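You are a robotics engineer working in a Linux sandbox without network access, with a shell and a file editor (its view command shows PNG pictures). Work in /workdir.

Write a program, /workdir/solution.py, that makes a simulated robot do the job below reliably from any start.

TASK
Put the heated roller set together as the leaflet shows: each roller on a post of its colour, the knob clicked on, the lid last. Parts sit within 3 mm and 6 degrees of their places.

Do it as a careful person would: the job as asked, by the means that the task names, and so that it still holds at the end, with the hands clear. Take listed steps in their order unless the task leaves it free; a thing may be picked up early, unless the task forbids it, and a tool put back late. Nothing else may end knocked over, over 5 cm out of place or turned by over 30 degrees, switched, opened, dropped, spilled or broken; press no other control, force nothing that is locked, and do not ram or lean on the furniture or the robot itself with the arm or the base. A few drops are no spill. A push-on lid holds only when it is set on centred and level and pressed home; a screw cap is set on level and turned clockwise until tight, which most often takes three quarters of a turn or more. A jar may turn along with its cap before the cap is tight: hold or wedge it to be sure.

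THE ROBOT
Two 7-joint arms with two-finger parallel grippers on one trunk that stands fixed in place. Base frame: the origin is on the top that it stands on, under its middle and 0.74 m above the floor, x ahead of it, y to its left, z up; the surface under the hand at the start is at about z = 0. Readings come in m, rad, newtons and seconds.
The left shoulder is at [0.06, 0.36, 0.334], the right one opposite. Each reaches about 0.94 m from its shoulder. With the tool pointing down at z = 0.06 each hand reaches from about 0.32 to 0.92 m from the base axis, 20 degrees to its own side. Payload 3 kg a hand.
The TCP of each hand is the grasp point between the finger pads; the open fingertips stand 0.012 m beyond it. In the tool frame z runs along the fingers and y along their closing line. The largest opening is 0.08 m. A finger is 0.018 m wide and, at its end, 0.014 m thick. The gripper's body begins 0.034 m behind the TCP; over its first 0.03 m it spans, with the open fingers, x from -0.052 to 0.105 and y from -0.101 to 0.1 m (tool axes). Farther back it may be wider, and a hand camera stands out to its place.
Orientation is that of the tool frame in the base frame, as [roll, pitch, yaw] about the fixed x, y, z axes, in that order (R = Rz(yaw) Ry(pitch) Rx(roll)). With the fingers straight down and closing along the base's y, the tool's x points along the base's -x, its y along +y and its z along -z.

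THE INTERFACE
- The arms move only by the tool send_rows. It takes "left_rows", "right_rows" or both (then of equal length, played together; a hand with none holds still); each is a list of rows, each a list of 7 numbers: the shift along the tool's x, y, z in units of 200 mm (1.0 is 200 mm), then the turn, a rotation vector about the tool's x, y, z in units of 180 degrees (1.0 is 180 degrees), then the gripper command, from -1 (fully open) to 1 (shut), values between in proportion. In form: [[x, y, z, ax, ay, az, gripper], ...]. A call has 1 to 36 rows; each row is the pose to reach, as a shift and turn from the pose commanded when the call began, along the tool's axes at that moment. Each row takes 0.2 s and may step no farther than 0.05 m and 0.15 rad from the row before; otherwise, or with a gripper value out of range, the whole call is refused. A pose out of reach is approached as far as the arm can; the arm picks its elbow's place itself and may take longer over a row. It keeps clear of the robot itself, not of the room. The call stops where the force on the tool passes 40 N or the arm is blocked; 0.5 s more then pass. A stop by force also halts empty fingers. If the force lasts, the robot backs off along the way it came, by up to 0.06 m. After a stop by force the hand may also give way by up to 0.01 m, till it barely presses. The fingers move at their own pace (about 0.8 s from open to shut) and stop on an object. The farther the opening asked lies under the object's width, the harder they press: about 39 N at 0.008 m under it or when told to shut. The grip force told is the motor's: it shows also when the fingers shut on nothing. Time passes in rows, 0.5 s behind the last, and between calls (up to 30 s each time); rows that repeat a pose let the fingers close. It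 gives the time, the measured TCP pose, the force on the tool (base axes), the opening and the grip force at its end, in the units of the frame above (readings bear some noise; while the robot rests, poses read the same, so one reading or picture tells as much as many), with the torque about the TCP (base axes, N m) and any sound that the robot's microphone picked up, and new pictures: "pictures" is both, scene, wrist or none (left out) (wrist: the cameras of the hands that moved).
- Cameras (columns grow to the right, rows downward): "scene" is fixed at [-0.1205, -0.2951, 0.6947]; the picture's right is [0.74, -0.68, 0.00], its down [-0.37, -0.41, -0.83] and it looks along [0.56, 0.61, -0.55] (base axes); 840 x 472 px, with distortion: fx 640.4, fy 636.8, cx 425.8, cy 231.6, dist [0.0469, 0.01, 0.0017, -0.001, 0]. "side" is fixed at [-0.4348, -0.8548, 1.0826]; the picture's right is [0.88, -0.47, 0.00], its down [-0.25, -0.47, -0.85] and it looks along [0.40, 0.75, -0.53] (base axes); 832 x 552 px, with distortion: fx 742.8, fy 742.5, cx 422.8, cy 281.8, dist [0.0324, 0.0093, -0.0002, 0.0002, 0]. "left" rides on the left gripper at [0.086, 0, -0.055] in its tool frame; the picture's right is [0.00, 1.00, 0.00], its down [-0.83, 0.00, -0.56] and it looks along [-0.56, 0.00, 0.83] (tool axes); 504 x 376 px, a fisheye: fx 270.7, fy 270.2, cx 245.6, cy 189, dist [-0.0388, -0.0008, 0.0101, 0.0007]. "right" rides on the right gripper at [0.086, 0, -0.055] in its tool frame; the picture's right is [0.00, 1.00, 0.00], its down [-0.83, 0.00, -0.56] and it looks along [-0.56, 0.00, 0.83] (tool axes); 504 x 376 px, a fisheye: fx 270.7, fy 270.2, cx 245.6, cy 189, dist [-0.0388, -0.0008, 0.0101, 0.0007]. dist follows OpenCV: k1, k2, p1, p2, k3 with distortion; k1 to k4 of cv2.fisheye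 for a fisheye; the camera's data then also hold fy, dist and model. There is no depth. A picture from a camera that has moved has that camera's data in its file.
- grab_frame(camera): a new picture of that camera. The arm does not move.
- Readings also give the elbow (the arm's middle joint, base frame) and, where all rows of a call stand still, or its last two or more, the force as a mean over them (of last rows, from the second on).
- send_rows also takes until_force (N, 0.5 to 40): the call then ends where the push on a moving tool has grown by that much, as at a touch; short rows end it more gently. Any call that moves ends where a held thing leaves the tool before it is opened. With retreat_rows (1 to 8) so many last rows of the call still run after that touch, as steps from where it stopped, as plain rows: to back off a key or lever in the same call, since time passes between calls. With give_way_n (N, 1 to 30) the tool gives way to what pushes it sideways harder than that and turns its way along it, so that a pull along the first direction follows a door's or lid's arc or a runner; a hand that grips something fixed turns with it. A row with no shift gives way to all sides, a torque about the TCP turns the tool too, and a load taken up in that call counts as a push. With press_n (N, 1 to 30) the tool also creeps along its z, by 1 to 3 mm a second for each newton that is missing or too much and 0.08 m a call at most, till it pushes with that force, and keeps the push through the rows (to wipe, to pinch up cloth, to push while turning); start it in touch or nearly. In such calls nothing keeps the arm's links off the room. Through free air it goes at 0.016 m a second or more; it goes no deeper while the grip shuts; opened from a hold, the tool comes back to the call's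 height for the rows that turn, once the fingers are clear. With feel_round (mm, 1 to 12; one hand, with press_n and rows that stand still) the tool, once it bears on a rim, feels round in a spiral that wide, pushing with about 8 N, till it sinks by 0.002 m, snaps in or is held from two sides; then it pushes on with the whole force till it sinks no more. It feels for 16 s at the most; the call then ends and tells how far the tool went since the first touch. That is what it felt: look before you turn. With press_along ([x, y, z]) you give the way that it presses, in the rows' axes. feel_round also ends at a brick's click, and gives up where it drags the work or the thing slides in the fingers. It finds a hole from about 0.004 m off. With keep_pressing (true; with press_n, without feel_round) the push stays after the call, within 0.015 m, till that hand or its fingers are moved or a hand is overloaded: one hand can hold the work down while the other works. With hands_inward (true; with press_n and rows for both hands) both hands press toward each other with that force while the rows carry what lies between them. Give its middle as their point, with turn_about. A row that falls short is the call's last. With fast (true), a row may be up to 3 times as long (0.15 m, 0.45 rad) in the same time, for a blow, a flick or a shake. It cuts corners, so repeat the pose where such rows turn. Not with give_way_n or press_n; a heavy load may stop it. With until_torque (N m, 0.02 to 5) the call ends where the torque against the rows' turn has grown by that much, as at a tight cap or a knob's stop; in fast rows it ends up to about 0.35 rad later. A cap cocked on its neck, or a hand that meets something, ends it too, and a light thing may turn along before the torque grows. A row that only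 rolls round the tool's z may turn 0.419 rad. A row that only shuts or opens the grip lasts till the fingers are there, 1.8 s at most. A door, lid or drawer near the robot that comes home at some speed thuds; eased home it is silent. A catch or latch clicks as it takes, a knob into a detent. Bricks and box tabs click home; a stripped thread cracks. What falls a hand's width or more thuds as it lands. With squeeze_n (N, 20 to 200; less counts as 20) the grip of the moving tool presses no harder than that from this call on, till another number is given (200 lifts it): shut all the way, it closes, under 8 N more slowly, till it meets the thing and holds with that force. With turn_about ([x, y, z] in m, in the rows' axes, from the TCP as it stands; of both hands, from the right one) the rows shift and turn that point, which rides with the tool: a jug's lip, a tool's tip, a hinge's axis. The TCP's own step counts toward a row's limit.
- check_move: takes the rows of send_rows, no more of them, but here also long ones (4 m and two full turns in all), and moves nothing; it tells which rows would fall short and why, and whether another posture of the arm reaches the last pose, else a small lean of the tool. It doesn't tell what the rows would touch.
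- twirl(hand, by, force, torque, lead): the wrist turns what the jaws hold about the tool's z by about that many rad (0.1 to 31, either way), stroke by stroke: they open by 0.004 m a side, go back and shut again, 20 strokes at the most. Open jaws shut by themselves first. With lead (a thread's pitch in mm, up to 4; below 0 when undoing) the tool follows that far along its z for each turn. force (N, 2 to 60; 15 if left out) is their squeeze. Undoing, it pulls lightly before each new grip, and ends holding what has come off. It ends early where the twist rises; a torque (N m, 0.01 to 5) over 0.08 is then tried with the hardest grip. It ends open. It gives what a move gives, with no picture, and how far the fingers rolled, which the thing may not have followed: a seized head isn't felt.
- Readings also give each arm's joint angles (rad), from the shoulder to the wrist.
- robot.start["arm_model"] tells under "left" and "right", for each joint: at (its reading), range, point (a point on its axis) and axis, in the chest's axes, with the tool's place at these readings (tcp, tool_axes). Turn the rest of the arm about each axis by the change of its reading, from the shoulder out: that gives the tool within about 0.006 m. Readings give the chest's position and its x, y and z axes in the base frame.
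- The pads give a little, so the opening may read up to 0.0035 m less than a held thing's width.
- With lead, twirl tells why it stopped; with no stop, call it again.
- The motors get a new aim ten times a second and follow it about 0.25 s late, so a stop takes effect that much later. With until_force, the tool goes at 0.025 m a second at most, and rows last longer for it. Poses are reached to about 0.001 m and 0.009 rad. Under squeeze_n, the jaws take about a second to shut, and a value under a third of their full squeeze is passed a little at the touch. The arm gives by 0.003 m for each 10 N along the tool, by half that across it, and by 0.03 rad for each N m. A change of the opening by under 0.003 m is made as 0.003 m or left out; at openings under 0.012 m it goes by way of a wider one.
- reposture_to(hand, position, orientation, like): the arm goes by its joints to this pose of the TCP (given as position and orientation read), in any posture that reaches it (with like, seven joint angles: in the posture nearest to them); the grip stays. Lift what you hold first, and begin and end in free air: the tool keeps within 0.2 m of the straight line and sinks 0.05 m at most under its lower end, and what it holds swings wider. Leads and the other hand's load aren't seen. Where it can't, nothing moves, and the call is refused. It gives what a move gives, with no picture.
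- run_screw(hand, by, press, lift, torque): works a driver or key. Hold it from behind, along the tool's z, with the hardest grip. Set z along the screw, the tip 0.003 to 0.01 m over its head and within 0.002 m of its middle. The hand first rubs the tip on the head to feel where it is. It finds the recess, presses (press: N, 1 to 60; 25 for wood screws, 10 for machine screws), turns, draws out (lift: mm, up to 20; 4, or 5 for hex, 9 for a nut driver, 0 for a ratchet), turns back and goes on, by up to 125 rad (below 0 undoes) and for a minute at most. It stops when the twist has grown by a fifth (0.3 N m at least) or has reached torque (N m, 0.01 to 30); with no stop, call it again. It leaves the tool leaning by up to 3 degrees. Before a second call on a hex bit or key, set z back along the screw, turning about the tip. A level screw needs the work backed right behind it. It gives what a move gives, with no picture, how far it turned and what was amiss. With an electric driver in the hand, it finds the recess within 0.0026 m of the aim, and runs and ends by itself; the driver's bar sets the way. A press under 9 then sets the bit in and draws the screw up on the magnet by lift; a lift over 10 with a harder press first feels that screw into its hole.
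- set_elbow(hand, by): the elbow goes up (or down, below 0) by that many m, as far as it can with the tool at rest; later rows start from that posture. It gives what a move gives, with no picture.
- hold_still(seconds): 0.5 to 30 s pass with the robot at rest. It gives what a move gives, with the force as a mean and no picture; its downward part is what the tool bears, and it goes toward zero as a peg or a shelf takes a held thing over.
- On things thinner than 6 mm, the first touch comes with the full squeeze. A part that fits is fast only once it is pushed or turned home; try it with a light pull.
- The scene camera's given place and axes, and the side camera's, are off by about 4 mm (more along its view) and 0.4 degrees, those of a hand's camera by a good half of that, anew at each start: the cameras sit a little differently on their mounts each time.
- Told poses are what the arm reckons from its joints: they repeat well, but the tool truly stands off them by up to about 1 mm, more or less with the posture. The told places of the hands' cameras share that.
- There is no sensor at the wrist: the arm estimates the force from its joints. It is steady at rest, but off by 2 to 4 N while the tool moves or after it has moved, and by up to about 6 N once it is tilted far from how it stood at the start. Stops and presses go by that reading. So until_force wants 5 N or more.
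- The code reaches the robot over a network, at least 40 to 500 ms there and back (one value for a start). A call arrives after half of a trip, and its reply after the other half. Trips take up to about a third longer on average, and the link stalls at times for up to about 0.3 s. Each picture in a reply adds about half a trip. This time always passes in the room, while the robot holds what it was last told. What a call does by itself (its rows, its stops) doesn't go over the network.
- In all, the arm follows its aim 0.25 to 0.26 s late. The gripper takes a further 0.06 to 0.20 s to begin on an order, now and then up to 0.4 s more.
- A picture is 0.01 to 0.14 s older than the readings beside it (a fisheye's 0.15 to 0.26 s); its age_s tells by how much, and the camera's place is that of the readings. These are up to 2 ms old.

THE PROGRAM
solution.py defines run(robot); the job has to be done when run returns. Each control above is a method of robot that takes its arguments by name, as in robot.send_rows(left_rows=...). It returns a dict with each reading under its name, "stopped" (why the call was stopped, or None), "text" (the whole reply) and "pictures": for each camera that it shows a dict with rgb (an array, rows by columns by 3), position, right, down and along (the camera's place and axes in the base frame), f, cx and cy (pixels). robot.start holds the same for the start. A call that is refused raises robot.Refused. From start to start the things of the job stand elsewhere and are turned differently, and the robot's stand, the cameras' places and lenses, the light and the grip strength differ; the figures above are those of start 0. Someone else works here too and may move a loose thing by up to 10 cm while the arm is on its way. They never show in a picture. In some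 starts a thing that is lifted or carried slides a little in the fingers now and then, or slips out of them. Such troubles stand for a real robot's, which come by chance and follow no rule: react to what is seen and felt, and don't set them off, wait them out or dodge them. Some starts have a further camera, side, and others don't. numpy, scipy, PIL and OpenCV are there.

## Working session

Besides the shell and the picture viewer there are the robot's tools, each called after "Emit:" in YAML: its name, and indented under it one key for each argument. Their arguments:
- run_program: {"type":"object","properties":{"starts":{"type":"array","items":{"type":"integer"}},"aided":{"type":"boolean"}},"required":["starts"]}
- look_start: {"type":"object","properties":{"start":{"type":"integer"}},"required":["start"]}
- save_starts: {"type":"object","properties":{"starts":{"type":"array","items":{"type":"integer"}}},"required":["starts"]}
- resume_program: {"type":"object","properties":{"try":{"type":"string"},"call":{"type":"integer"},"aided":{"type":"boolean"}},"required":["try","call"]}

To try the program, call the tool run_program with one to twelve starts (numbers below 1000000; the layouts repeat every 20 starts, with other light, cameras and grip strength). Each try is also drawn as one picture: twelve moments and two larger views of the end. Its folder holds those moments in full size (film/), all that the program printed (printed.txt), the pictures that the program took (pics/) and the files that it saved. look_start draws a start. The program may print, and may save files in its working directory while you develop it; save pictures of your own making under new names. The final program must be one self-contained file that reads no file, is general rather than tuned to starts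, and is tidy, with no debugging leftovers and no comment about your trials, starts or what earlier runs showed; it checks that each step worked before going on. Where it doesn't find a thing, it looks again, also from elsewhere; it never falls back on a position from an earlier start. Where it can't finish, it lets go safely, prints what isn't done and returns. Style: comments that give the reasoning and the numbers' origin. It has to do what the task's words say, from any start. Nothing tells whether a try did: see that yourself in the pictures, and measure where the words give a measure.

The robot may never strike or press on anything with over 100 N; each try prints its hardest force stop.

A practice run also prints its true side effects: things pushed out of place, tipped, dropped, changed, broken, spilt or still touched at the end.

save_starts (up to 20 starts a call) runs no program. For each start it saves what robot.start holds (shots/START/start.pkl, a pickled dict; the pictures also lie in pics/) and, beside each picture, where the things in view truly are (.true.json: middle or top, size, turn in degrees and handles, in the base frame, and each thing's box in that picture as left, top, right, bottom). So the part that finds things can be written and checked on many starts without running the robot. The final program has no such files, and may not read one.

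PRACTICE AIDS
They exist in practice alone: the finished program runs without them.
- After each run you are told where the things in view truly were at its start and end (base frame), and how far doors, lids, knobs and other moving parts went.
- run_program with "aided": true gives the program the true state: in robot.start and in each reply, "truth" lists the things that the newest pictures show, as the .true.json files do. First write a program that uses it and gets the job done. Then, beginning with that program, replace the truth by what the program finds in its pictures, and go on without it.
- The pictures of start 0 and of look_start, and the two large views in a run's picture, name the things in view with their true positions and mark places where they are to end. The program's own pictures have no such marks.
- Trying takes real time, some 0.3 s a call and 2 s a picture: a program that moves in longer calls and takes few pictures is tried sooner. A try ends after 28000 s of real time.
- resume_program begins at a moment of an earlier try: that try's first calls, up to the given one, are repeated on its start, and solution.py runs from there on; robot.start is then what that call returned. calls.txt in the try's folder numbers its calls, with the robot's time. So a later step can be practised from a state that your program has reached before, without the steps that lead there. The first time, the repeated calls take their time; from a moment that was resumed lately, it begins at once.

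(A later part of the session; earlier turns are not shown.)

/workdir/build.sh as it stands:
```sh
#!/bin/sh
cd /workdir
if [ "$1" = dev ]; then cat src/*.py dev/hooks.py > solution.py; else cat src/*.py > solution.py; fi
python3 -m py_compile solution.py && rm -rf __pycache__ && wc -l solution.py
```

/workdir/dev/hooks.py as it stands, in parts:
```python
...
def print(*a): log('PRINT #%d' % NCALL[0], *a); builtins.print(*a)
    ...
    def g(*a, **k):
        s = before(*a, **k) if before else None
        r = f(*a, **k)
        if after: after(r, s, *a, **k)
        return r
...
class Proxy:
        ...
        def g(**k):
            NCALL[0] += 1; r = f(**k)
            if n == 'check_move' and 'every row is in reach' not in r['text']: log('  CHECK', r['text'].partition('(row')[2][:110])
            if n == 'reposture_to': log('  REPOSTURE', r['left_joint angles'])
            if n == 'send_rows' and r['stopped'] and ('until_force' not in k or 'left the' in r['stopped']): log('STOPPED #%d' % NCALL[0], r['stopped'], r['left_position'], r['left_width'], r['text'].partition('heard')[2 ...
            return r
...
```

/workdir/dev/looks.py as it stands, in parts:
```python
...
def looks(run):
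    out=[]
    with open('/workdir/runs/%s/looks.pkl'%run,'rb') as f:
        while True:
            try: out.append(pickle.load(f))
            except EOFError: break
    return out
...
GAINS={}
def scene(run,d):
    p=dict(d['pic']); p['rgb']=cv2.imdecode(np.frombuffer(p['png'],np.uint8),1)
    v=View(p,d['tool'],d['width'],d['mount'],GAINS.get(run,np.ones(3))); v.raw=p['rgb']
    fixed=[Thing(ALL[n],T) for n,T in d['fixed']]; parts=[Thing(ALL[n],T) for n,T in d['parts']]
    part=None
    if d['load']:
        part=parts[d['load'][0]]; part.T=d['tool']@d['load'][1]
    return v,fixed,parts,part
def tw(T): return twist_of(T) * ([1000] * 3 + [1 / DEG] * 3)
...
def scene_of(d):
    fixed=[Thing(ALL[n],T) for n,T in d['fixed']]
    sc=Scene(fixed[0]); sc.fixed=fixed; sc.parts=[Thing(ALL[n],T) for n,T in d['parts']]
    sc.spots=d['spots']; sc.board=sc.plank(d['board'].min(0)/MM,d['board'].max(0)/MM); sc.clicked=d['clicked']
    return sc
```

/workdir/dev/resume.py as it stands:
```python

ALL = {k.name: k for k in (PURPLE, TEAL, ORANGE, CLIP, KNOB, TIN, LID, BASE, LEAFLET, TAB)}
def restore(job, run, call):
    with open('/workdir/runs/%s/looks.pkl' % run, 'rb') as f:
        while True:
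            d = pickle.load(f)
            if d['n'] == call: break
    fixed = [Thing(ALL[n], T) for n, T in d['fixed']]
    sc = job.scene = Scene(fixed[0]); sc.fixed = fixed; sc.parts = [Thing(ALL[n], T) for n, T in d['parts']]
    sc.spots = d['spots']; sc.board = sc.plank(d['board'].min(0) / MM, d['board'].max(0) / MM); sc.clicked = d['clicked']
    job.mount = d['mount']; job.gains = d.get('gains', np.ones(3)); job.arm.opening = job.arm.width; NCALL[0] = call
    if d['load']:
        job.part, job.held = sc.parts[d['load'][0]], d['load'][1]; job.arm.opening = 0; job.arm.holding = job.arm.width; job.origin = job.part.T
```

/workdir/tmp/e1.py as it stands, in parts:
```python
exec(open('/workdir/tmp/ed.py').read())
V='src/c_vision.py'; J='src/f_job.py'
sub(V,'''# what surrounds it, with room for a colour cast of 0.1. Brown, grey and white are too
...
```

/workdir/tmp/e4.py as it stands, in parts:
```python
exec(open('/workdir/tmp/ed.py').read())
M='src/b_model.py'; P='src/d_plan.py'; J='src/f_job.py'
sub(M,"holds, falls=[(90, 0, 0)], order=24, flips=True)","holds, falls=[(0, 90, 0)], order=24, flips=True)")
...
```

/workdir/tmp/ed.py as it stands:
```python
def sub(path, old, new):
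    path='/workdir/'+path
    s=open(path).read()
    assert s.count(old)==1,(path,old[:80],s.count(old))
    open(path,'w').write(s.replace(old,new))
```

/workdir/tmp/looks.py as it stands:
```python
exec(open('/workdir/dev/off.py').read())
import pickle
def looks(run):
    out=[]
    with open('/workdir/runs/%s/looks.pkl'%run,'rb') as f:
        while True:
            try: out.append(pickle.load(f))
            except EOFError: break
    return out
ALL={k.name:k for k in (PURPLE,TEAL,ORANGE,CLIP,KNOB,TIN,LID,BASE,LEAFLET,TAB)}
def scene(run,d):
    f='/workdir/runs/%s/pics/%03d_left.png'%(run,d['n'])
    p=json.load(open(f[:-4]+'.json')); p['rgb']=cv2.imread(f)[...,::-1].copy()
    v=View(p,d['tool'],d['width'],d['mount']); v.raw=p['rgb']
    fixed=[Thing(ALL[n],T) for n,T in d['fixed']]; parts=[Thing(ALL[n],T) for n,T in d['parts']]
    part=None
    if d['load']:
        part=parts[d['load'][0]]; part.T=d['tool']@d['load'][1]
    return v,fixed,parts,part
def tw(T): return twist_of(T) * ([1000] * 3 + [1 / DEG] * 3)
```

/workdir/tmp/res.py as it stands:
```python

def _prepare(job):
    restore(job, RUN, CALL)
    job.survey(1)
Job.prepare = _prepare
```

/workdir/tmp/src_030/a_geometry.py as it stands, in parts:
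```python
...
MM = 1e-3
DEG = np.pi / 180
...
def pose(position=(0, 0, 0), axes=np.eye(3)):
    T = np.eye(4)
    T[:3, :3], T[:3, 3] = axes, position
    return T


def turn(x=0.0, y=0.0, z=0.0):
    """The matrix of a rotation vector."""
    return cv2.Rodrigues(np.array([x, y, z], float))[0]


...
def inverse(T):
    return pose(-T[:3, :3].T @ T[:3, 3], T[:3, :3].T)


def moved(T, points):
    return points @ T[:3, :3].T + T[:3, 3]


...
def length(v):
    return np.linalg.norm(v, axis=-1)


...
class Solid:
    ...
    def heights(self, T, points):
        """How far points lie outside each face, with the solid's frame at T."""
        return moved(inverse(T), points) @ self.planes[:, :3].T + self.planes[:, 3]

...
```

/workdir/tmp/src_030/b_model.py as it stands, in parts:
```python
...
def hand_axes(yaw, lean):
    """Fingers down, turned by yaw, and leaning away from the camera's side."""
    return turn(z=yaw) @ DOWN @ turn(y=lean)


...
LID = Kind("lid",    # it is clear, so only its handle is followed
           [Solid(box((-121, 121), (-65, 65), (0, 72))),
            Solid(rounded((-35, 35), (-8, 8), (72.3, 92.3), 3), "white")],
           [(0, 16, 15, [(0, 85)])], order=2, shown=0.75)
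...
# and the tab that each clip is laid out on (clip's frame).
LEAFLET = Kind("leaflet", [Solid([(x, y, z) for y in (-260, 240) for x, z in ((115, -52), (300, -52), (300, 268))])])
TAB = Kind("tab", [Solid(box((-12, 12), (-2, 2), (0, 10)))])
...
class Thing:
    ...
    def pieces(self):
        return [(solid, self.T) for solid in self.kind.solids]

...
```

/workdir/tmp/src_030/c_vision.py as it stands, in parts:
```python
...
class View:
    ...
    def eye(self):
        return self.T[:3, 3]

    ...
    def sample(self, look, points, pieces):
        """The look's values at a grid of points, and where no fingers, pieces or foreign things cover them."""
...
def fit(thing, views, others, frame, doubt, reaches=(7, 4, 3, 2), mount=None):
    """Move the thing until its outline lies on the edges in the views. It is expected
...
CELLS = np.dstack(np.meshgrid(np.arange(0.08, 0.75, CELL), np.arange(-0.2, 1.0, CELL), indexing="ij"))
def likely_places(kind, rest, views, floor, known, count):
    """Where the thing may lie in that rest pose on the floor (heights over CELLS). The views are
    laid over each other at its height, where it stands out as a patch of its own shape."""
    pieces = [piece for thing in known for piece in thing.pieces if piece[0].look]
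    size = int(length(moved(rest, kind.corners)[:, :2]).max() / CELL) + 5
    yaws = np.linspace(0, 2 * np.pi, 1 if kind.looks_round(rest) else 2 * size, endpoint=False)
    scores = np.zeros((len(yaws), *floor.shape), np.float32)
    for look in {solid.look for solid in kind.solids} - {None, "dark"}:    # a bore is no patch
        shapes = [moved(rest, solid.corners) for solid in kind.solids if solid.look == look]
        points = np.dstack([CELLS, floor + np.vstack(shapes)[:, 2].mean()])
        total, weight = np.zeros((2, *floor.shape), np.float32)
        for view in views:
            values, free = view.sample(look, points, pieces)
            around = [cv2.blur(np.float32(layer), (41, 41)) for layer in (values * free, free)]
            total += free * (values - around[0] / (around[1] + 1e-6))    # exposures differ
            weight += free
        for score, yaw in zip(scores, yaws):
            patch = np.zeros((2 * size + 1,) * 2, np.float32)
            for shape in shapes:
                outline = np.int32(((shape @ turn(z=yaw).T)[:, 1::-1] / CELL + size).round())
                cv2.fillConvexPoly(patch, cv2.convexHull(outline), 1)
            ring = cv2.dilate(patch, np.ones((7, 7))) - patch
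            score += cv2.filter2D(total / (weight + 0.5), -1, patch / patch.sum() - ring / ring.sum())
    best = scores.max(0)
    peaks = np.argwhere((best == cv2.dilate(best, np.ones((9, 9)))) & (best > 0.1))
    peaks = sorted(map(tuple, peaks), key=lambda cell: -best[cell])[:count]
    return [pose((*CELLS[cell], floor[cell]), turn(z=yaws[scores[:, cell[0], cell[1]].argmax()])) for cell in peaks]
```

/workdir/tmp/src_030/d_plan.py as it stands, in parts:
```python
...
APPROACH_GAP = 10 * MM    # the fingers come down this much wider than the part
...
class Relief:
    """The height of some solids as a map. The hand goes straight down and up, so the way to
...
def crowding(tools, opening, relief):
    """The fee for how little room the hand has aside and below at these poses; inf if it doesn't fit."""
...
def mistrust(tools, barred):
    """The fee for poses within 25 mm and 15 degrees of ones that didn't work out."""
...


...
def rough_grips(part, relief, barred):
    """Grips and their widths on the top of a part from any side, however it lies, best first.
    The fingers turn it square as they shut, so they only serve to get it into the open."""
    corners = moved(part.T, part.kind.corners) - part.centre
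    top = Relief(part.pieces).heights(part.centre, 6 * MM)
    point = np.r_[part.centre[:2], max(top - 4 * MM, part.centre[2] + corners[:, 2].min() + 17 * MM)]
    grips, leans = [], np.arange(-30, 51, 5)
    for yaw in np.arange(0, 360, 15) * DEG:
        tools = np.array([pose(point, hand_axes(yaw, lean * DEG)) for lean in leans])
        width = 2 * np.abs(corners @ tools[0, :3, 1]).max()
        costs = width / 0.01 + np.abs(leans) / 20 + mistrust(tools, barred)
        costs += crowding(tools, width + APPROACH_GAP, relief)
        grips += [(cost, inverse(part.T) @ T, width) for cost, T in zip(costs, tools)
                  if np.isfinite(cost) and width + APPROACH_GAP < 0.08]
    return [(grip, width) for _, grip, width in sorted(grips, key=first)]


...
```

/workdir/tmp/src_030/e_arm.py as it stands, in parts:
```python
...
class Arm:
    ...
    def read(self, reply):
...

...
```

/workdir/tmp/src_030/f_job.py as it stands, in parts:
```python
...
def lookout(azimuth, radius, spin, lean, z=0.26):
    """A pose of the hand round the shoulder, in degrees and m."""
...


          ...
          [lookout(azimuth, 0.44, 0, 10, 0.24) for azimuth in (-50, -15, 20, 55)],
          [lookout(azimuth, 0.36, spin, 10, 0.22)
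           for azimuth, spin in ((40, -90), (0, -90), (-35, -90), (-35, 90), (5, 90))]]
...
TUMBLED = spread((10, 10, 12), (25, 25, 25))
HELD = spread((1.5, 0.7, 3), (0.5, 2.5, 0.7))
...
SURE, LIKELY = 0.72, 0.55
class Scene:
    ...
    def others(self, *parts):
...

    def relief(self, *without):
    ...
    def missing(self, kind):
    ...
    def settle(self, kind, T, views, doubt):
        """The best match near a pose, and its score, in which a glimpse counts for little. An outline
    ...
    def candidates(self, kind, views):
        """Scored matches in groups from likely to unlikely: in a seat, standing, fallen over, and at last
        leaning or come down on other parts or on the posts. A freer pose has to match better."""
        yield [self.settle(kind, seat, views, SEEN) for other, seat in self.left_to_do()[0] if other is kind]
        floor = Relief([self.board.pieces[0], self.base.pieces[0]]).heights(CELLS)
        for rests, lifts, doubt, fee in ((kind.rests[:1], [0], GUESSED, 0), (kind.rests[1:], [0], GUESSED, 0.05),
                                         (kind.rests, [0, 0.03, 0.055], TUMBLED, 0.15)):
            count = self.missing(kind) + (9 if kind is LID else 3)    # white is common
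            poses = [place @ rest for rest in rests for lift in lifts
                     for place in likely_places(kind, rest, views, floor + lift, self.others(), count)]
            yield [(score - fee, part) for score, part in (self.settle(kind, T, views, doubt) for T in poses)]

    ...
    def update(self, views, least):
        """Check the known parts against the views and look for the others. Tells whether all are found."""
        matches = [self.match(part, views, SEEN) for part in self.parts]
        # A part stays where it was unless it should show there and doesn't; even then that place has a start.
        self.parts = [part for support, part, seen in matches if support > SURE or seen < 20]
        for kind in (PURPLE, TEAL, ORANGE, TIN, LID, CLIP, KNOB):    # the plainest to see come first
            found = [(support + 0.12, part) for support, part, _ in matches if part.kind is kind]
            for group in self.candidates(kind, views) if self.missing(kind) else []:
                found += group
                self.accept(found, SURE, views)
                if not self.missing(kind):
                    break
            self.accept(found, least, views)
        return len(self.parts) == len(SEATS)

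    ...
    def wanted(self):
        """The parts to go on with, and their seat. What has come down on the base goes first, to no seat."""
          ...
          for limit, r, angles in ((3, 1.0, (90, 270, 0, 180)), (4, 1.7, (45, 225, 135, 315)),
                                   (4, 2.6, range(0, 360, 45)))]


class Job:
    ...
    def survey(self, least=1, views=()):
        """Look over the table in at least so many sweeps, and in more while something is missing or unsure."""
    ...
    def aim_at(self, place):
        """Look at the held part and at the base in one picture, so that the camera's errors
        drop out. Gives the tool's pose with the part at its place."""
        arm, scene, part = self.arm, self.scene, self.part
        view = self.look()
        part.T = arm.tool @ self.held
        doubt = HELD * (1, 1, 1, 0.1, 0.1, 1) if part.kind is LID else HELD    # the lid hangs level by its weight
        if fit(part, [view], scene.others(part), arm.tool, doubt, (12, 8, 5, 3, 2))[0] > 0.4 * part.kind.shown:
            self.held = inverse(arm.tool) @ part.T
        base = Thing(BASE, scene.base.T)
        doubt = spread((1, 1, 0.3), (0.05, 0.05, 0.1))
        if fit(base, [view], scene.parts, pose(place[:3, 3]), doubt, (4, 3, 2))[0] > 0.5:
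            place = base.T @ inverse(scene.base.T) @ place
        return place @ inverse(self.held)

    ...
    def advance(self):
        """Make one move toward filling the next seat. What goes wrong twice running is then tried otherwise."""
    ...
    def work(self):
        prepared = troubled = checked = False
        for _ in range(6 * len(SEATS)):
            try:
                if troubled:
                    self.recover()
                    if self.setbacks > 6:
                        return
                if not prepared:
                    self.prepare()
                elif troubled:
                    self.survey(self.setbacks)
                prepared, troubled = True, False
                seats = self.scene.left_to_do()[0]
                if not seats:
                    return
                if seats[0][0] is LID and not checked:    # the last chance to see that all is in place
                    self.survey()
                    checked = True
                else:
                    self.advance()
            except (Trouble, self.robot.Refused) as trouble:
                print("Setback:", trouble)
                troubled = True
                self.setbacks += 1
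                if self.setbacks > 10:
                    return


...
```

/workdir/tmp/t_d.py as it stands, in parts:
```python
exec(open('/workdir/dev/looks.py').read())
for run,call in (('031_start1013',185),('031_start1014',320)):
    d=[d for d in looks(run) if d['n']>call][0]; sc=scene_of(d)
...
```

```bash
cd /workdir && python3 - <<'E'
exec(open('tmp/ed.py').read())
sub('src/b_model.py','((115, -52), (300, -52), (300, 268))','((128, -52), (313, -52), (313, 268))')
sub('src/c_vision.py','''    pieces = [piece for thing in known for piece in thing.pieces if piece[0].look]
    size =''','''    pieces = [(solid, T, moved(T, solid.corners)[:, 2].max()) for thing in known for solid, T in thing.pieces]
    size =''')
sub('src/c_vision.py','''        total, weight = np.zeros((2, *floor.shape), np.float32)
        for view in views:
            values, free = view.sample(look, points, pieces)
''','''        # Known things count as not seen if they look the same or stand higher.
        covers = [(solid, T) for solid, T, top in pieces
                  if solid.look == look or solid.look and top > points[..., 2].min()]
        total, weight = np.zeros((2, *floor.shape), np.float32)
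        for view in views:
            values, free = view.sample(look, points, covers)
''')
sub('src/f_job.py','[0, 0.03, 0.055]','[0, 0.03, 0.06]')
sub('src/f_job.py','''        self.parts = [part for support, part, seen in matches if support > SURE or seen < 20]
''','''        keep = 0.4 if self.missing(LID) else SURE    # a lid that has come down may veil it
        self.parts = [part for support, part, seen in matches if support > keep or seen < 20]
''')
sub('src/f_job.py','''        doubt = HELD * (1, 1, 1, 0.1, 0.1, 1) if part.kind is LID else HELD    # the lid hangs level by its weight
        if fit(part, [view], scene.others(part), arm.tool, doubt, (12, 8, 5, 3, 2))[0] > 0.4 * part.kind.shown:
''','''        doubt = HELD * (0.5, 1, 1, 0.1, 0.1, 1) if part.kind is LID else HELD    # the lid hangs level by its weight
        if fit(part, [view], scene.others(part), arm.tool, doubt, (12, 8, 5, 3, 2))[0] > 0.5 * part.kind.shown:
''')
sub('src/f_job.py','''                if not seats:
                    return
                if seats[0][0] is LID and not checked:    # the last chance to see that all is in place
                    self.survey()
                    checked = True
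                else:
                    self.advance()
''','''                if len(seats) < 2 and not checked:    # see that all is in place, before the lid and with it
                    self.survey()
                    checked = True
                elif seats:
                    checked = False
                    self.advance()
                else:
                    return
''')
E
cat > tmp/t_lid5.py <<'E'
exec(open('/workdir/dev/looks.py').read())
run='031_start4023'
D=[d for d in looks(run) if d['n']>418][:13]; GAINS[run]=D[0]['gains']
V=[scene(run,d)[0] for d in D]; sc=scene_of(D[0])
for n,least in ((4,SURE),(8,SURE),(13,LIKELY)):
    ok=sc.update(V[:n],least); print(n,ok,len(sc.parts),[tw(p.T) for p in sc.parts if p.kind is LID])
    if ok: break
floor = Relief([sc.board.pieces[0], sc.base.pieces[0]]).heights(CELLS)
oth=[t for t in sc.others() if t.kind is not LID]; sc.parts=[p for p in sc.parts if p.kind is not LID]
for lift in (.03,.06):
    for k,T in enumerate(likely_places(LID,np.eye(4),V,floor+lift,oth,30)):
        if length(T[:2,3]-(.43,.53))<.09:
            s,p=sc.settle(LID,T,V,TUMBLED); print(lift,k,tw(T)[[0,1,2,5]],'->','%.2f'%s,tw(p.T))
E
python3 tmp/t_lid5.py
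```

```text
4 False 18 []
8 True 19 [array([426.8 , 536.63, 113.78,  -2.25,   1.49,  71.32])]
0.03 5 [437.   574.    82.56  64.8 ] -> 0.52 [400.78 579.31  89.19  22.72  20.15  69.04]
0.03 16 [347.   502.    82.46  25.2 ] -> 0.27 [366.05 495.85  82.93 -19.45   3.45 152.06]
0.03 17 [452.  490.   82.6   3.6] -> 0.25 [469.27 490.    88.37  -0.79 -14.75   3.03]
0.03 24 [425.   541.    82.56  68.4 ] -> 0.52 [393.97 565.69  89.69  29.23  14.28  72.  ]
0.06 7 [428.   547.   112.56  68.4 ] -> 1.00 [426.8  536.63 113.78  -2.25   1.49  71.32]
0.06 11 [491.   511.   112.65  86.4 ] -> 0.37 [490.2  513.43 108.34  -0.35   0.86 144.57]
0.06 19 [413.   613.   112.52   0.  ] -> 0.22 [393.03 611.01 107.52  16.85  15.1   78.94]
```

```bash
cd /workdir && python3 - <<'E'
exec(open('tmp/ed.py').read())
sub('src/f_job.py','lookout(azimuth, 0.36, spin, 10, 0.22)','lookout(azimuth, 0.36, spin, 10, 0.24)')
exec(open('/workdir/dev/looks.py').read())
for run,c in (('031_start4023',418),('031_start1013',131)): print(run,[d['n'] for d in looks(run) if d['n']>c][:5])
E
grep -q "^DROPS = None" tmp/res.py || echo "DROPS = None" >> tmp/res.py; (python3 tmp/t_det.py 030_start46 030_start57 030_start52 > tmp/o1.txt 2>&1 &); python3 tmp/t_det.py 030_start47 030_start49 031_start4023; sleep 3; cat tmp/o1.txt
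```

```text
031_start4023 [427, 430, 433, 436, 439]
031_start1013 [140, 143, 146, 149, 153]
030_start47 True 32s [] []
   again True 2s ['tin off 2.5 mm 2 deg [218. 680.  27.]'] []
030_start49 True 33s [] []
   again True 2s [] []
031_start4023 True 34s [] []
   again True 1s [] []
030_start46 True 32s [] []
   again True 1s [] []
030_start57 True 34s [] []
   again True 1s ['clip off 1.7 mm 5 deg [242. 530.  36.]'] []
030_start52 True 35s [] []
   again True 1s [] []
```

```bash
cd /workdir && ./build.sh dev && echo "RUN, CALL = {4023: ('031_start4023', 427), 1013: ('031_start1013', 140)}[START]" >> solution.py && cat dev/resume.py tmp/res.py >> solution.py && tail -3 solution.py
```

```text
1559 solution.py
    job.survey(1)
Job.prepare = _prepare
DROPS = None
```

Emit:
resume_program:
  try: "031_start4023"
  call: 427

```text
start 4023: the program ran to its end; ended at 1164 s after 68 calls; force stops 0; side effects: none; picture: runs/032_start4023/film.png
truly, at the start (base frame, m): large heated roller middle [0.225, 0.182, 0.043], turned -90.0 degrees; large heated roller middle [0.297, 0.251, 0.043], turned -90.0 degrees; large heated roller middle [0.441, 0.32, 0.043], turned -90.0 degrees; large heated roller middle [0.441, 0.182, 0.043], turned -90.0 degrees; medium heated roller middle [0.225, 0.32, 0.043], turned -90.0 degrees; medium heated roller middle [0.297, 0.182, 0.043], turned -90.0 degrees; medium heated roller middle [0.369, 0.251, 0.043], turned -90.0 degrees; medium heated roller middle [0.441, 0.251, 0.043], turned -90.0 degrees; small heated roller middle [0.225, 0.251, 0.043], turned -90.0 degrees; small heated roller middle [0.297, 0.32, 0.043], turned -90.0 degrees; small heated roller middle [0.369, 0.32, 0.043], turned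 -90.0 degrees; small heated roller middle [0.369, 0.182, 0.043], turned -90.0 degrees; claw clip middle [0.24, 0.59, 0.035], turned -90.0 degrees; claw clip middle [0.24, 0.53, 0.035], turned -90.0 degrees; claw clip middle [0.24, 0.47, 0.035], turned -90.0 degrees; claw clip middle [0.24, 0.41, 0.035], turned -90.0 degrees
truly, at the end (base frame, m): large heated roller middle [0.465, 0.448, 0.083], turned -100.0 degrees; large heated roller middle [0.465, 0.493, 0.083], turned -113.0 degrees; large heated roller middle [0.465, 0.588, 0.083], turned -24.0 degrees; large heated roller middle [0.465, 0.541, 0.083], turned -8.0 degrees; medium heated roller middle [0.422, 0.447, 0.083], turned -80.0 degrees; medium heated roller middle [0.422, 0.494, 0.083], turned -3.0 degrees; medium heated roller middle [0.422, 0.541, 0.083], turned -6.0 degrees; medium heated roller middle [0.423, 0.588, 0.083], turned -35.0 degrees; small heated roller middle [0.384, 0.447, 0.083], turned -62.0 degrees; small heated roller middle [0.384, 0.494, 0.083], turned -78.0 degrees; small heated roller middle [0.384, 0.54, 0.083], turned -61.0 degrees; small heated roller middle [0.384, 0.588, 0.083], turned -45.0 degrees; claw clip middle [0.469, 0.4, 0.075], turned 180.0 degrees; claw clip middle [0.439, 0.4, 0.075], turned 180.0 degrees; claw clip middle [0.41, 0.4, 0.075], turned 180.0 degrees; claw clip middle [0.38, 0.4, 0.075], turned 179.0 degrees
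The set is together.
```

Emit:
resume_program:
  try: "031_start1013"
  call: 140

```text
start 1013: the program ran to its end; ended at 980 s after 333 calls; force stops 0; side effects: none; picture: runs/033_start1013/film.png
truly, at the start (base frame, m): large heated roller middle [0.225, 0.182, 0.043], turned -90.0 degrees; large heated roller middle [0.297, 0.251, 0.043], turned -90.0 degrees; large heated roller middle [0.441, 0.32, 0.043], turned -90.0 degrees; large heated roller middle [0.441, 0.182, 0.043], turned -90.0 degrees; medium heated roller middle [0.225, 0.32, 0.043], turned -90.0 degrees; medium heated roller middle [0.297, 0.182, 0.043], turned -90.0 degrees; medium heated roller middle [0.369, 0.251, 0.043], turned -90.0 degrees; medium heated roller middle [0.441, 0.251, 0.043], turned -90.0 degrees; small heated roller middle [0.225, 0.251, 0.043], turned -90.0 degrees; small heated roller middle [0.297, 0.32, 0.043], turned -90.0 degrees; small heated roller middle [0.369, 0.32, 0.043], turned -90.0 degrees; small heated roller middle [0.369, 0.182, 0.043], turned -90.0 degrees; claw clip middle [0.24, 0.59, 0.035], turned -90.0 degrees; claw clip middle [0.24, 0.53, 0.035], turned -90.0 degrees; claw clip middle [0.24, 0.47, 0.035], turned -90.0 degrees; claw clip middle [0.24, 0.41, 0.035], turned -90.0 degrees
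truly, at the end (base frame, m): large heated roller middle [0.465, 0.494, 0.083], turned -30.0 degrees; large heated roller middle [0.465, 0.541, 0.083], turned -2.0 degrees; large heated roller middle [0.137, 0.056, 0.017], turned 108.0 degrees; large heated roller middle [0.465, 0.588, 0.083], turned -8.0 degrees; medium heated roller middle [0.225, 0.32, 0.043], turned -90.0 degrees; medium heated roller middle [0.297, 0.182, 0.043], turned -90.0 degrees; medium heated roller middle [0.369, 0.251, 0.043], turned -90.0 degrees; medium heated roller middle [0.441, 0.251, 0.043], turned -90.0 degrees; small heated roller middle [0.225, 0.251, 0.043], turned -90.0 degrees; small heated roller middle [0.297, 0.319, 0.043], turned -91.0 degrees; small heated roller middle [0.33, 0.332, 0.023], turned -113.0 degrees; small heated roller middle [0.369, 0.182, 0.043], turned -90.0 degrees; claw clip middle [0.24, 0.59, 0.035], turned -90.0 degrees; claw clip middle [0.24, 0.53, 0.035], turned -90.0 degrees; claw clip middle [0.24, 0.47, 0.035], turned -90.0 degrees; claw clip middle [0.24, 0.41, 0.035], turned -90.0 degrees
Setback: no purple roller can be gripped
Setback: no purple roller can be gripped
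Setback: no purple roller can be gripped
Setback: no purple roller can be gripped
Setback: no purple roller can be gripped
Setback: the purple roller was only just got into the open, and may lie any way
Setback: the part slipped out of the fingers
Not done: purple roller, teal roller, teal roller, teal roller, teal roller, orange roller, orange roller, orange roller, orange roller, clip, clip, clip, clip, knob, tin, lid
```

```bash
cd /workdir && ls runs | tail -4 && grep -E "^(MOVE|PRINT|PARTS|END)|lid" runs/032_start4023/log.txt | cut -c1-170; echo; grep -vE "^    part (teal|orange|clip|tin|knob|lid)|^  #" runs/033_start1013/log.txt | cut -c1-190 | uniq | awk 'NR<60'
```

```text
031_start4023
031_start4024
032_start4023
033_start1013
PARTS False 9.6s 4
PARTS True 11.1s 8
    part lid [426.8 538.7 160.2] tilt 3 yaw 71 1.07 206 loose
PARTS True 1.3s 4
    part lid [427.3 538.6 160.2] tilt 3 yaw 70 0.90 95 loose
MOVE #463 lid [427. 539. 160.] yaw 70 lean -3 -> [424. 495.  99.] yaw 90 lean -5 final cost 1.2 w16 tcp [-0.  0. 89.] 0.9s
    fit lid 0.92 102 at [427.3 536.2 114.1] by [-0.4 -0.4 -0.   0.   0.   0.7]
    fit lid 0.93 80 at [424.  495.1 124.8] by [-0.1  0.  -0.1 -0.   0.   0. ]
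    fit lid 1.17 101 at [424.1 494.8  52.5] by [ 0.1  0.1 -0.  -0.  -0.  -0.1]
PARTS True 1.5s 4
    part lid [424.  494.5  98.7] tilt 0 yaw 90 1.30 149 seated
PRINT #495 The set is together.
END calls 495 cpu 30 real 178

CWD /workdir/runs/033_start1013 270.7
PARTS True 8.5s 4
    part purple roller [465.1 540.8  83.9] tilt 0 yaw 90 1.02 126 seated
    part purple roller [465.3 588.1  83.6] tilt 0 yaw 89 1.03 97 seated
    part purple roller [530.8 505.4  36.2] tilt 29 yaw -5 0.85 133 loose
    part purple roller [413.9 310.   30.8] tilt 90 yaw 93 0.94 218 loose
MOVE #152 purple roller [414. 310.  31.] yaw 96 lean -0 -> [343.  -2.  18.] yaw -52 lean 0 STAGE cost 19.6 w35 tcp [-8. -2. 44.] 3.5s
    fit purple roller 0.80 142 at [418.3 278.2  30.7] by [ 1.  -0.9 -0.1 -0.  -0.   0.4]
    fit teal roller 1.05 140 at [441.9 250.5  12.8] by [ 0.6 -0.1  0.1  0.   0.  -0.5]
    fit teal roller 1.00 142 at [369.4 250.7  12.5] by [ 0.2 -0.2 -0.2  0.   0.1 -0.8]
    fit orange roller 0.99 96 at [296.6 319.1  12.6] by [-0.6 -0.2 -0.  -0.   0.  -0.2]
    fit orange roller 0.00 0 at [369.2 181.8  12.8] by [ 0.  0. -0.  0.  0.  0.]
    fit orange roller 0.85 92 at [302.  343.1  24.9] by [ 1.3 -1.  -0.  -0.  -0.   1.3]
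    fit purple roller 0.83 177 at [322.4  19.2  17.6] by [-1.4 -2.6 -0.1  0.  -0.   0.6]
MOVE #167 purple roller [343.  -2.  18.] yaw -52 lean 50 -> [465. 494.  84.] yaw 60 lean -40 final cost 8.4 w35 tcp [-5. -1. 59.] 2.4s
    fit purple roller 1.00 87 at [322.5  18.8  17.7] by [-1.3 -3.  -0.  -0.   0.   0.5]
    fit purple roller 1.01 105 at [466.1 495.2 112.9] by [-0.4 -0.2  0.7  0.1 -1.  -0.1]
    fit base 1.04 163 at [400.3 494.4  52.8] by [ 0.3 -0.4 -0.1 -0.  -0.   0. ]
    fit purple roller 0.66 113 at [464.1 492.   52.8] by [-0.9 -1.7 -0.2 -0.  -0.  -0.7]
MOVE-NONE #184
  REPOSTURE [0.229, -0.333, 0.145, 2.58, -0.014, 1.143, -0.241]
  REPOSTURE [-0.89, 0.262, 1.628, 2.611, 2.377, -0.442, 0.871]
PRINT #190 Setback: no purple roller can be gripped
  REPOSTURE [0.211, -0.335, 0.164, 2.58, -0.016, 1.143, -0.244]
PARTS True 1.2s 4
    part purple roller [465.  540.7  83.9] tilt 0 yaw 91 1.04 120 seated
    part purple roller [465.4 588.4  83.6] tilt 0 yaw 89 1.02 97 seated
    part purple roller [531.  505.5  36.2] tilt 29 yaw -5 0.77 123 loose
    part purple roller [465.1 493.6  84. ] tilt 0 yaw 45 0.98 135 seated
MOVE-NONE #206
  REPOSTURE [0.215, -0.333, 0.159, 2.581, -0.014, 1.143, -0.244]
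  REPOSTURE [-0.881, 0.258, 1.616, 2.606, 2.388, -0.442, 0.857]
PRINT #213 Setback: no purple roller can be gripped
  REPOSTURE [0.204, -0.333, 0.169, 2.58, -0.012, 1.145, -0.25]
PARTS True 1.6s 8
    part purple roller [465.  540.8  83.8] tilt 0 yaw 91 0.97 220 seated
    part purple roller [465.1 588.   83.6] tilt 0 yaw 89 1.03 222 seated
    part purple roller [530.6 505.4  36.2] tilt 29 yaw -5 0.86 246 loose
    part purple roller [464.8 493.6  84. ] tilt 0 yaw 45 1.00 220 seated
MOVE-NONE #241
  REPOSTURE [0.211, -0.335, 0.166, 2.583, -0.016, 1.14, -0.244]
  REPOSTURE [-0.874, 0.26, 1.611, 2.608, 2.381, -0.44, 0.866]
PRINT #247 Setback: no purple roller can be gripped
  REPOSTURE [0.206, -0.333, 0.168, 2.58, -0.012, 1.145, -0.246]
PARTS True 2.8s 13
    part purple roller [465.3 540.8  83.7] tilt 0 yaw 91 0.98 251 seated
    part purple roller [465.2 588.   83.5] tilt 0 yaw 89 1.03 293 seated
    part purple roller [530.8 505.2  36.2] tilt 29 yaw -4 0.87 355 loose
    part purple roller [465.  493.5  83.9] tilt 0 yaw 46 0.99 307 seated
MOVE-NONE #292
  REPOSTURE [0.236, -0.332, 0.14, 2.581, -0.021, 1.14, -0.237]
  REPOSTURE [-0.878, 0.267, 1.616, 2.608, 2.374, -0.443, 0.874]
PRINT #298 Setback: no purple roller can be gripped
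  REPOSTURE [0.204, -0.335, 0.169, 2.58, -0.012, 1.143, -0.246]
PARTS True 2.9s 13
    part purple roller [465.1 540.8  83.7] tilt 0 yaw 91 0.92 256 seated
    part purple roller [464.9 588.   83.3] tilt 0 yaw 89 1.02 285 seated
    part purple roller [530.6 505.3  36.1] tilt 29 yaw -5 0.86 356 loose
    part purple roller [464.9 493.5  83.8] tilt 0 yaw 46 1.00 309 seated
```

```bash
cd /workdir && awk '/^ROUGH/{f=1} f' runs/033_start1013/log.txt | grep -vE "^    part (teal|orange|clip|tin|knob|lid)" | cut -c1-190 | awk '!/^  #/ || /until|w0.0|STOP|w3[0-9]/' | head -70; python3 - <<'E'
exec(open('/workdir/dev/looks.py').read())
print([(d['n'],d['stage']) for d in looks('033_start1013') if d['stage']!='survey'])
E
```

```text
ROUGH flipped False
MOVE #399 purple roller [531. 505.  36.] yaw 0 lean -0 -> [240.  48.  36.] yaw -0 lean -0 STAGE cost 0.0 w35 tcp [-15.  -1.  59.] 1.1s
    fit purple roller 0.62 83 at [514.2 505.4   9. ] by [-1.4 -0.1 -0.   0.  -0.  -0.4]
  #404 t850 n12 [529.6 505.3  67.9] err [ 0.2 -0.   0.3] w45.2 F [-2.3 -0.8  1.5] q [-0.1  2.4  0.1  0.4 -0.4] {'until_force': 8}  
  #405 t851 n1 [529.7 505.4  68. ] err [0.1 0.1 0.1] w31.9 F [-1.7 -0.8  1.5] q [-0.1  2.4  0.1  0.4 -0.4]   
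  #406 t853 n5 [529.  505.8 152.5] err [-0.7  0.4 -0.4] w31.9 F [-0.8 -0.4 -0.6] q [-0.2  2.4  0.   0.6 -0.3]   
  #407 t858 n24 [239.9  48.7 154.3] err [-0.4  0.5  1.4] w31.9 F [ 0.8 -1.7  0.1] q [0.5 2.8 0.2 0.5 0.9]   
  #408 t860 n4 [241.2  47.2  77.8] err [ 0.9 -1.  -0.8] w31.9 F [-2.6 -0.7  2. ] q [ 0.5  2.8 -0.2  0.2  1.2]   
  #409 t862 n15 [240.8  47.6  67.5] err [ 0.5 -0.6 17.8] w31.9 F [-1.7  1.   0.1] q [ 0.4  2.8 -0.3  0.2  1.3] {'until_force': 6} STOP 
  #410 t864 n1 [240.8  47.6  67.5] err [0. 0. 0.] w37.7 F [-2.1  0.6  0.5] q [ 0.4  2.8 -0.3  0.2  1.3]   
  #411 t865 n5 [240.2  48.4 107.5] err [-0.6  0.8 -0. ] w37.7 F [-1.6 -0.5 -1.6] q [0.6 2.9 0.1 0.3 1. ]   
PRINT #411 Setback: the purple roller was only just got into the open, and may lie any way
  #413 t866 n2 [240.6  48.  129.3] err [ 0.4 -0.4  0.4] w37.7 F [-2.5  0.4 -1.3] q [0.6 2.9 0.2 0.4 0.9]   
  #414 t870 n15 [398.7 236.9 260. ] err [0.4 0.  0. ] w37.7 F [-1.3 -0.9 -0.2] q [ 0.1  2.6 -0.   1.1 -0.2]   
  REPOSTURE [0.211, -0.333, 0.164, 2.581, -0.012, 1.138, -0.244]
PARTS True 5.4s 13
    part purple roller [465.1 540.8  83.5] tilt 0 yaw 93 0.97 284 seated
    part purple roller [465.2 588.   83.2] tilt 0 yaw 88 1.04 291 seated
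    part purple roller [465.  493.5  83.7] tilt 0 yaw 46 1.02 360 seated
    part purple roller [263.9  48.7  17.7] tilt 90 yaw 87 0.89 379 loose
MOVE #457 purple roller [264.  49.  18.] yaw 2 lean 45 -> [465. 447.  84.] yaw 60 lean -45 final cost 10.1 w35 tcp [-3.  0. 56.] 1.2s
    fit purple roller 1.05 102 at [232.6  47.4  17.6] by [-0.2 -0.2 -0.  -0.  -0.   0.3]
  #463 t967 n29 [288.   49.9  20.3] err [-0.4  0.6 -0.2] w45.8 F [-2.3 -0.6  3. ] q [0.3 2.3 0.4 1.  0.4] {'until_force': 8}  
  #464 t969 n1 [287.8  49.9  20.3] err [-0.2  0.   0. ] w35.4 F [-2.3 -0.2  3.1] q [0.3 2.3 0.4 1.  0.4]   
STOPPED #465 stopped in row 9 (left hand): the held thing left the tool; the commanded pose is now the measured one [0.2878, 0.0502, 0.1688] 0.0 
PRINT #465 Setback: the part slipped out of the fingers
  #466 t972 n1 [288.   50.  168.8] err [ 0.2 -0.2  0. ] w0.0 F [-2.6 -0.4  1.3] q [0.3 2.4 0.5 1.3 0.5]   
  #468 t976 n15 [398.1 236.9 260.2] err [-0.2  0.   0.2] w0.0 F [-2.9 -0.6  0.5] q [ 0.1  2.6 -0.   1.1 -0.2]   
  REPOSTURE [0.239, -0.333, 0.138, 2.581, -0.024, 1.141, -0.236]
  REPOSTURE [0.239, -0.33, 0.134, 2.578, -0.019, 1.147, -0.241]
PRINT #473 Not done: purple roller, teal roller, teal roller, teal roller, teal roller, orange roller, orange roller, orange roller, orange roller, clip, clip, clip, clip, knob, tin, lid
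END calls 473 cpu 66 real 583
[(156, 'pick'), (167, 'carry_out'), (172, 'pick'), (179, 'aim_at'), (184, 'carry_out'), (402, 'pick'), (461, 'pick')]
```

```bash
cd /workdir && python3 - <<'E'
exec(open('tmp/ed.py').read())
s=open('src/d_plan.py').read()
a=s.index("    grips, leans = [], np.arange(-30, 51, 5)"); b=s.index("    return [(grip, width) for _, grip, width in sorted(grips, key=first)]")
s=s[:a]+'''    shifts = np.array([(x, 0, z) for z in (0, 5) for x in (0, 6, -6)]) * MM    # the pads still get hold of it
    grips = []
    for yaw, lean in itertools.product(range(0, 360, 15), range(-30, 51, 5)):
        axes = hand_axes(yaw * DEG, lean * DEG)
        tools = np.array([pose(point + turn(z=yaw * DEG) @ shift, axes) for shift in shifts])
        width = 2 * np.abs(corners @ axes[:, 1]).max()
        costs = width / 0.01 + abs(lean) / 20 + length(shifts) / (4 * MM) + mistrust(tools, barred)
        costs += crowding(tools, width + APPROACH_GAP, relief)
        if np.isfinite(costs).any() and width + APPROACH_GAP < 0.08:
            grips.append((costs.min(), inverse(part.T) @ tools[costs.argmin()], width))
'''+s[b:]
open('src/d_plan.py','w').write(s)
sub('src/f_job.py','''                    if self.setbacks > 6:
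''','''                    if self.setbacks > PATIENCE:
''')
sub('src/f_job.py','''                if self.setbacks > 10:
''','''                if self.setbacks > PATIENCE + 3:    # even letting go keeps failing
''')
sub('src/f_job.py','''                                   (4, 2.6, range(0, 360, 45)))]
''','''                                   (4, 2.6, range(0, 360, 45)))]
PATIENCE = 9    # setbacks in a row after which the job is left as it is
''')
E
cat > tmp/t_d.py <<'E'
exec(open('/workdir/dev/looks.py').read())
for run,calls in (('033_start1013',(190,213,247,298)),('031_start1014',(320,355,405)),('027_start1004',(400,)),('027_start3009',(10000,))):
  D=looks(run)
  for call in calls:
    d=([d for d in D if d['n']>call] or D[-1:])[0]; sc=scene_of(d)
    try: parts,seat=sc.wanted()
    except Trouble as e: print(run,e); continue
    for p in parts:
        rel=sc.relief(p); t=time.time(); g=rough_grips(p,rel,[])
        print(run,p.kind.name,(p.centre*1000).round(),'axis',p.T[:3,2],'rough',len(g),[(lean(p.T@a),round(w*1000),((p.T@a)[:3,3]*1000).round().tolist()) for a,w in g[:2]],'%.1fs'%(time.time()-t))
E
python3 tmp/t_d.py
```

```text
033_start1013 purple roller [531. 505.  36.] axis [0.49 0.   0.87] rough 4 [('yaw -0 lean -0', 35, [525.0, 505.0, 73.0]), ('yaw -0 lean 5', 35, [525.0, 505.0, 73.0])] 0.3s
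033_start1013 purple roller [531. 506.  36.] axis [0.49 0.   0.87] rough 4 [('yaw 0 lean -0', 35, [525.0, 506.0, 73.0]), ('yaw 0 lean 5', 35, [525.0, 506.0, 73.0])] 0.3s
033_start1013 purple roller [531. 505.  36.] axis [0.49 0.01 0.87] rough 4 [('yaw 0 lean -0', 36, [525.0, 505.0, 73.0]), ('yaw -15 lean -0', 43, [525.0, 507.0, 73.0])] 0.3s
033_start1013 purple roller [531. 505.  36.] axis [0.49 0.01 0.87] rough 4 [('yaw -0 lean -0', 36, [525.0, 505.0, 73.0]), ('yaw -0 lean 5', 36, [525.0, 505.0, 73.0])] 0.3s
031_start1014 orange roller [417. 421.  66.] axis [ 1.  0. -0.] rough 2 [('yaw 90 lean -20', 63, [417.0, 415.0, 73.0]), ('yaw -90 lean 20', 63, [417.0, 415.0, 73.0])] 0.3s
031_start1014 orange roller [417. 421.  65.] axis [ 1. -0.  0.] rough 6 [('yaw 90 lean -20', 63, [417.0, 415.0, 73.0]), ('yaw -90 lean 20', 63, [417.0, 415.0, 73.0])] 0.3s
031_start1014 orange roller [417. 421.  65.] axis [ 1. -0.  0.] rough 2 [('yaw 90 lean -20', 63, [417.0, 415.0, 73.0]), ('yaw -90 lean 20', 63, [417.0, 415.0, 73.0])] 0.3s
027_start1004 purple roller [537. 489.  37.] axis [0.43 0.41 0.8 ] rough 2 [('yaw 0 lean 0', 58, [531.0, 489.0, 73.0]), ('yaw -15 lean 0', 62, [531.0, 491.0, 73.0])] 0.3s
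027_start3009 tin [525. 482.  19.] axis [ 0.98  0.06 -0.2 ] rough 0 [] 0.2s
```

```bash
cd /workdir && python3 - <<'E'
exec(open('/workdir/dev/looks.py').read())
print([d['n'] for d in looks('031_start1014') if d['n']>270][:3])
E
./build.sh dev && echo "RUN, CALL = {1014: ('031_start1014', 279), 1013: ('031_start1013', 140)}[START]" >> solution.py && cat dev/resume.py tmp/res.py >> solution.py
```

```text
[279, 282, 285]
1562 solution.py
```

Emit:
resume_program:
  try: "031_start1013"
  call: 140

```text
start 1013: the program ran to its end; ended at 1263 s after 492 calls; force stops 0; side effects: none; picture: runs/034_start1013/film.png
truly, at the start (base frame, m): large heated roller middle [0.225, 0.182, 0.043], turned -90.0 degrees; large heated roller middle [0.297, 0.251, 0.043], turned -90.0 degrees; large heated roller middle [0.441, 0.32, 0.043], turned -90.0 degrees; large heated roller middle [0.441, 0.182, 0.043], turned -90.0 degrees; medium heated roller middle [0.225, 0.32, 0.043], turned -90.0 degrees; medium heated roller middle [0.297, 0.182, 0.043], turned -90.0 degrees; medium heated roller middle [0.369, 0.251, 0.043], turned -90.0 degrees; medium heated roller middle [0.441, 0.251, 0.043], turned -90.0 degrees; small heated roller middle [0.225, 0.251, 0.043], turned -90.0 degrees; small heated roller middle [0.297, 0.32, 0.043], turned -90.0 degrees; small heated roller middle [0.369, 0.32, 0.043], turned -90.0 degrees; small heated roller middle [0.369, 0.182, 0.043], turned -90.0 degrees; claw clip middle [0.24, 0.59, 0.035], turned -90.0 degrees; claw clip middle [0.24, 0.53, 0.035], turned -90.0 degrees; claw clip middle [0.24, 0.47, 0.035], turned -90.0 degrees; claw clip middle [0.24, 0.41, 0.035], turned -90.0 degrees
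truly, at the end (base frame, m): large heated roller middle [0.465, 0.494, 0.083], turned -25.0 degrees; large heated roller middle [0.465, 0.541, 0.083], turned -2.0 degrees; large heated roller middle [0.549, 0.504, 0.035], turned -158.0 degrees; large heated roller middle [0.465, 0.588, 0.083], turned -8.0 degrees; medium heated roller middle [0.225, 0.32, 0.043], turned -90.0 degrees; medium heated roller middle [0.297, 0.182, 0.043], turned -90.0 degrees; medium heated roller middle [0.369, 0.251, 0.043], turned -90.0 degrees; medium heated roller middle [0.441, 0.251, 0.043], turned -90.0 degrees; small heated roller middle [0.225, 0.251, 0.043], turned -90.0 degrees; small heated roller middle [0.297, 0.319, 0.043], turned -91.0 degrees; small heated roller middle [0.33, 0.332, 0.023], turned -113.0 degrees; small heated roller middle [0.369, 0.182, 0.043], turned -90.0 degrees; claw clip middle [0.24, 0.59, 0.035], turned -90.0 degrees; claw clip middle [0.24, 0.53, 0.035], turned -90.0 degrees; claw clip middle [0.24, 0.47, 0.035], turned -90.0 degrees; claw clip middle [0.24, 0.41, 0.035], turned -90.0 degrees
Setback: the fingers didn't close on the purple roller
Setback: the fingers didn't close on the purple roller
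Setback: the fingers didn't close on the purple roller
Setback: no purple roller can be gripped
Setback: no purple roller can be gripped
Setback: no purple roller can be gripped
Setback: no purple roller can be gripped
Setback: no purple roller can be gripped
Setback: no purple roller can be gripped
Setback: no purple roller can be gripped
Not done: purple roller, teal roller, teal roller, teal roller, teal roller, orange roller, orange roller, orange roller, orange roller, clip, clip, clip, clip, knob, tin, lid
```

Emit:
resume_program:
  try: "031_start1014"
  call: 279

```text
start 1014: the program ran to its end; ended at 1588 s after 538 calls; force stops 0; side effects: none; picture: runs/035_start1014/film.png
truly, at the start (base frame, m): large heated roller middle [0.225, 0.182, 0.043], turned -90.0 degrees; large heated roller middle [0.297, 0.251, 0.043], turned -90.0 degrees; large heated roller middle [0.441, 0.32, 0.043], turned -90.0 degrees; large heated roller middle [0.441, 0.182, 0.043], turned -90.0 degrees; medium heated roller middle [0.225, 0.32, 0.043], turned -90.0 degrees; medium heated roller middle [0.297, 0.182, 0.043], turned -90.0 degrees; medium heated roller middle [0.369, 0.251, 0.043], turned -90.0 degrees; medium heated roller middle [0.441, 0.251, 0.043], turned -90.0 degrees; small heated roller middle [0.225, 0.251, 0.043], turned -90.0 degrees; small heated roller middle [0.297, 0.32, 0.043], turned -90.0 degrees; small heated roller middle [0.369, 0.32, 0.043], turned -90.0 degrees; small heated roller middle [0.369, 0.182, 0.043], turned -90.0 degrees; claw clip middle [0.24, 0.59, 0.035], turned -90.0 degrees; claw clip middle [0.24, 0.53, 0.035], turned -90.0 degrees; claw clip middle [0.24, 0.47, 0.035], turned -90.0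 degrees; claw clip middle [0.24, 0.41, 0.035], turned -90.0 degrees
truly, at the end (base frame, m): large heated roller middle [0.466, 0.447, 0.083], turned -89.0 degrees; large heated roller middle [0.465, 0.493, 0.083], turned -111.0 degrees; large heated roller middle [0.465, 0.541, 0.083], turned -25.0 degrees; large heated roller middle [0.465, 0.588, 0.083], turned -7.0 degrees; medium heated roller middle [0.422, 0.447, 0.083], turned 10.0 degrees; medium heated roller middle [0.422, 0.494, 0.083], turned -97.0 degrees; medium heated roller middle [0.422, 0.541, 0.083], turned 2.0 degrees; medium heated roller middle [0.422, 0.587, 0.083], turned -22.0 degrees; small heated roller middle [0.385, 0.493, 0.083], turned -55.0 degrees; small heated roller middle [0.384, 0.447, 0.083], turned 70.0 degrees; small heated roller middle [0.384, 0.541, 0.083], turned -85.0 degrees; small heated roller middle [0.384, 0.588, 0.083], turned -22.0 degrees; claw clip middle [0.439, 0.4, 0.075], turned -180.0 degrees; claw clip middle [0.469, 0.4, 0.075], turned -180.0 degrees; claw clip middle [0.409, 0.4, 0.075], turned -180.0 degrees; claw clip middle [0.379, 0.4, 0.075], turned 0.0 degrees
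Setback: the part slipped out of the fingers
Setback: the orange roller was only just got into the open, and may lie any way
Setback: the part slipped out of the fingers
Setback: the part slipped out of the fingers
Setback: stopped in row 1 (left hand): the held thing left the tool; the commanded pose is now the measured one
Setback: the clip isn't where it was
The set is together.
```

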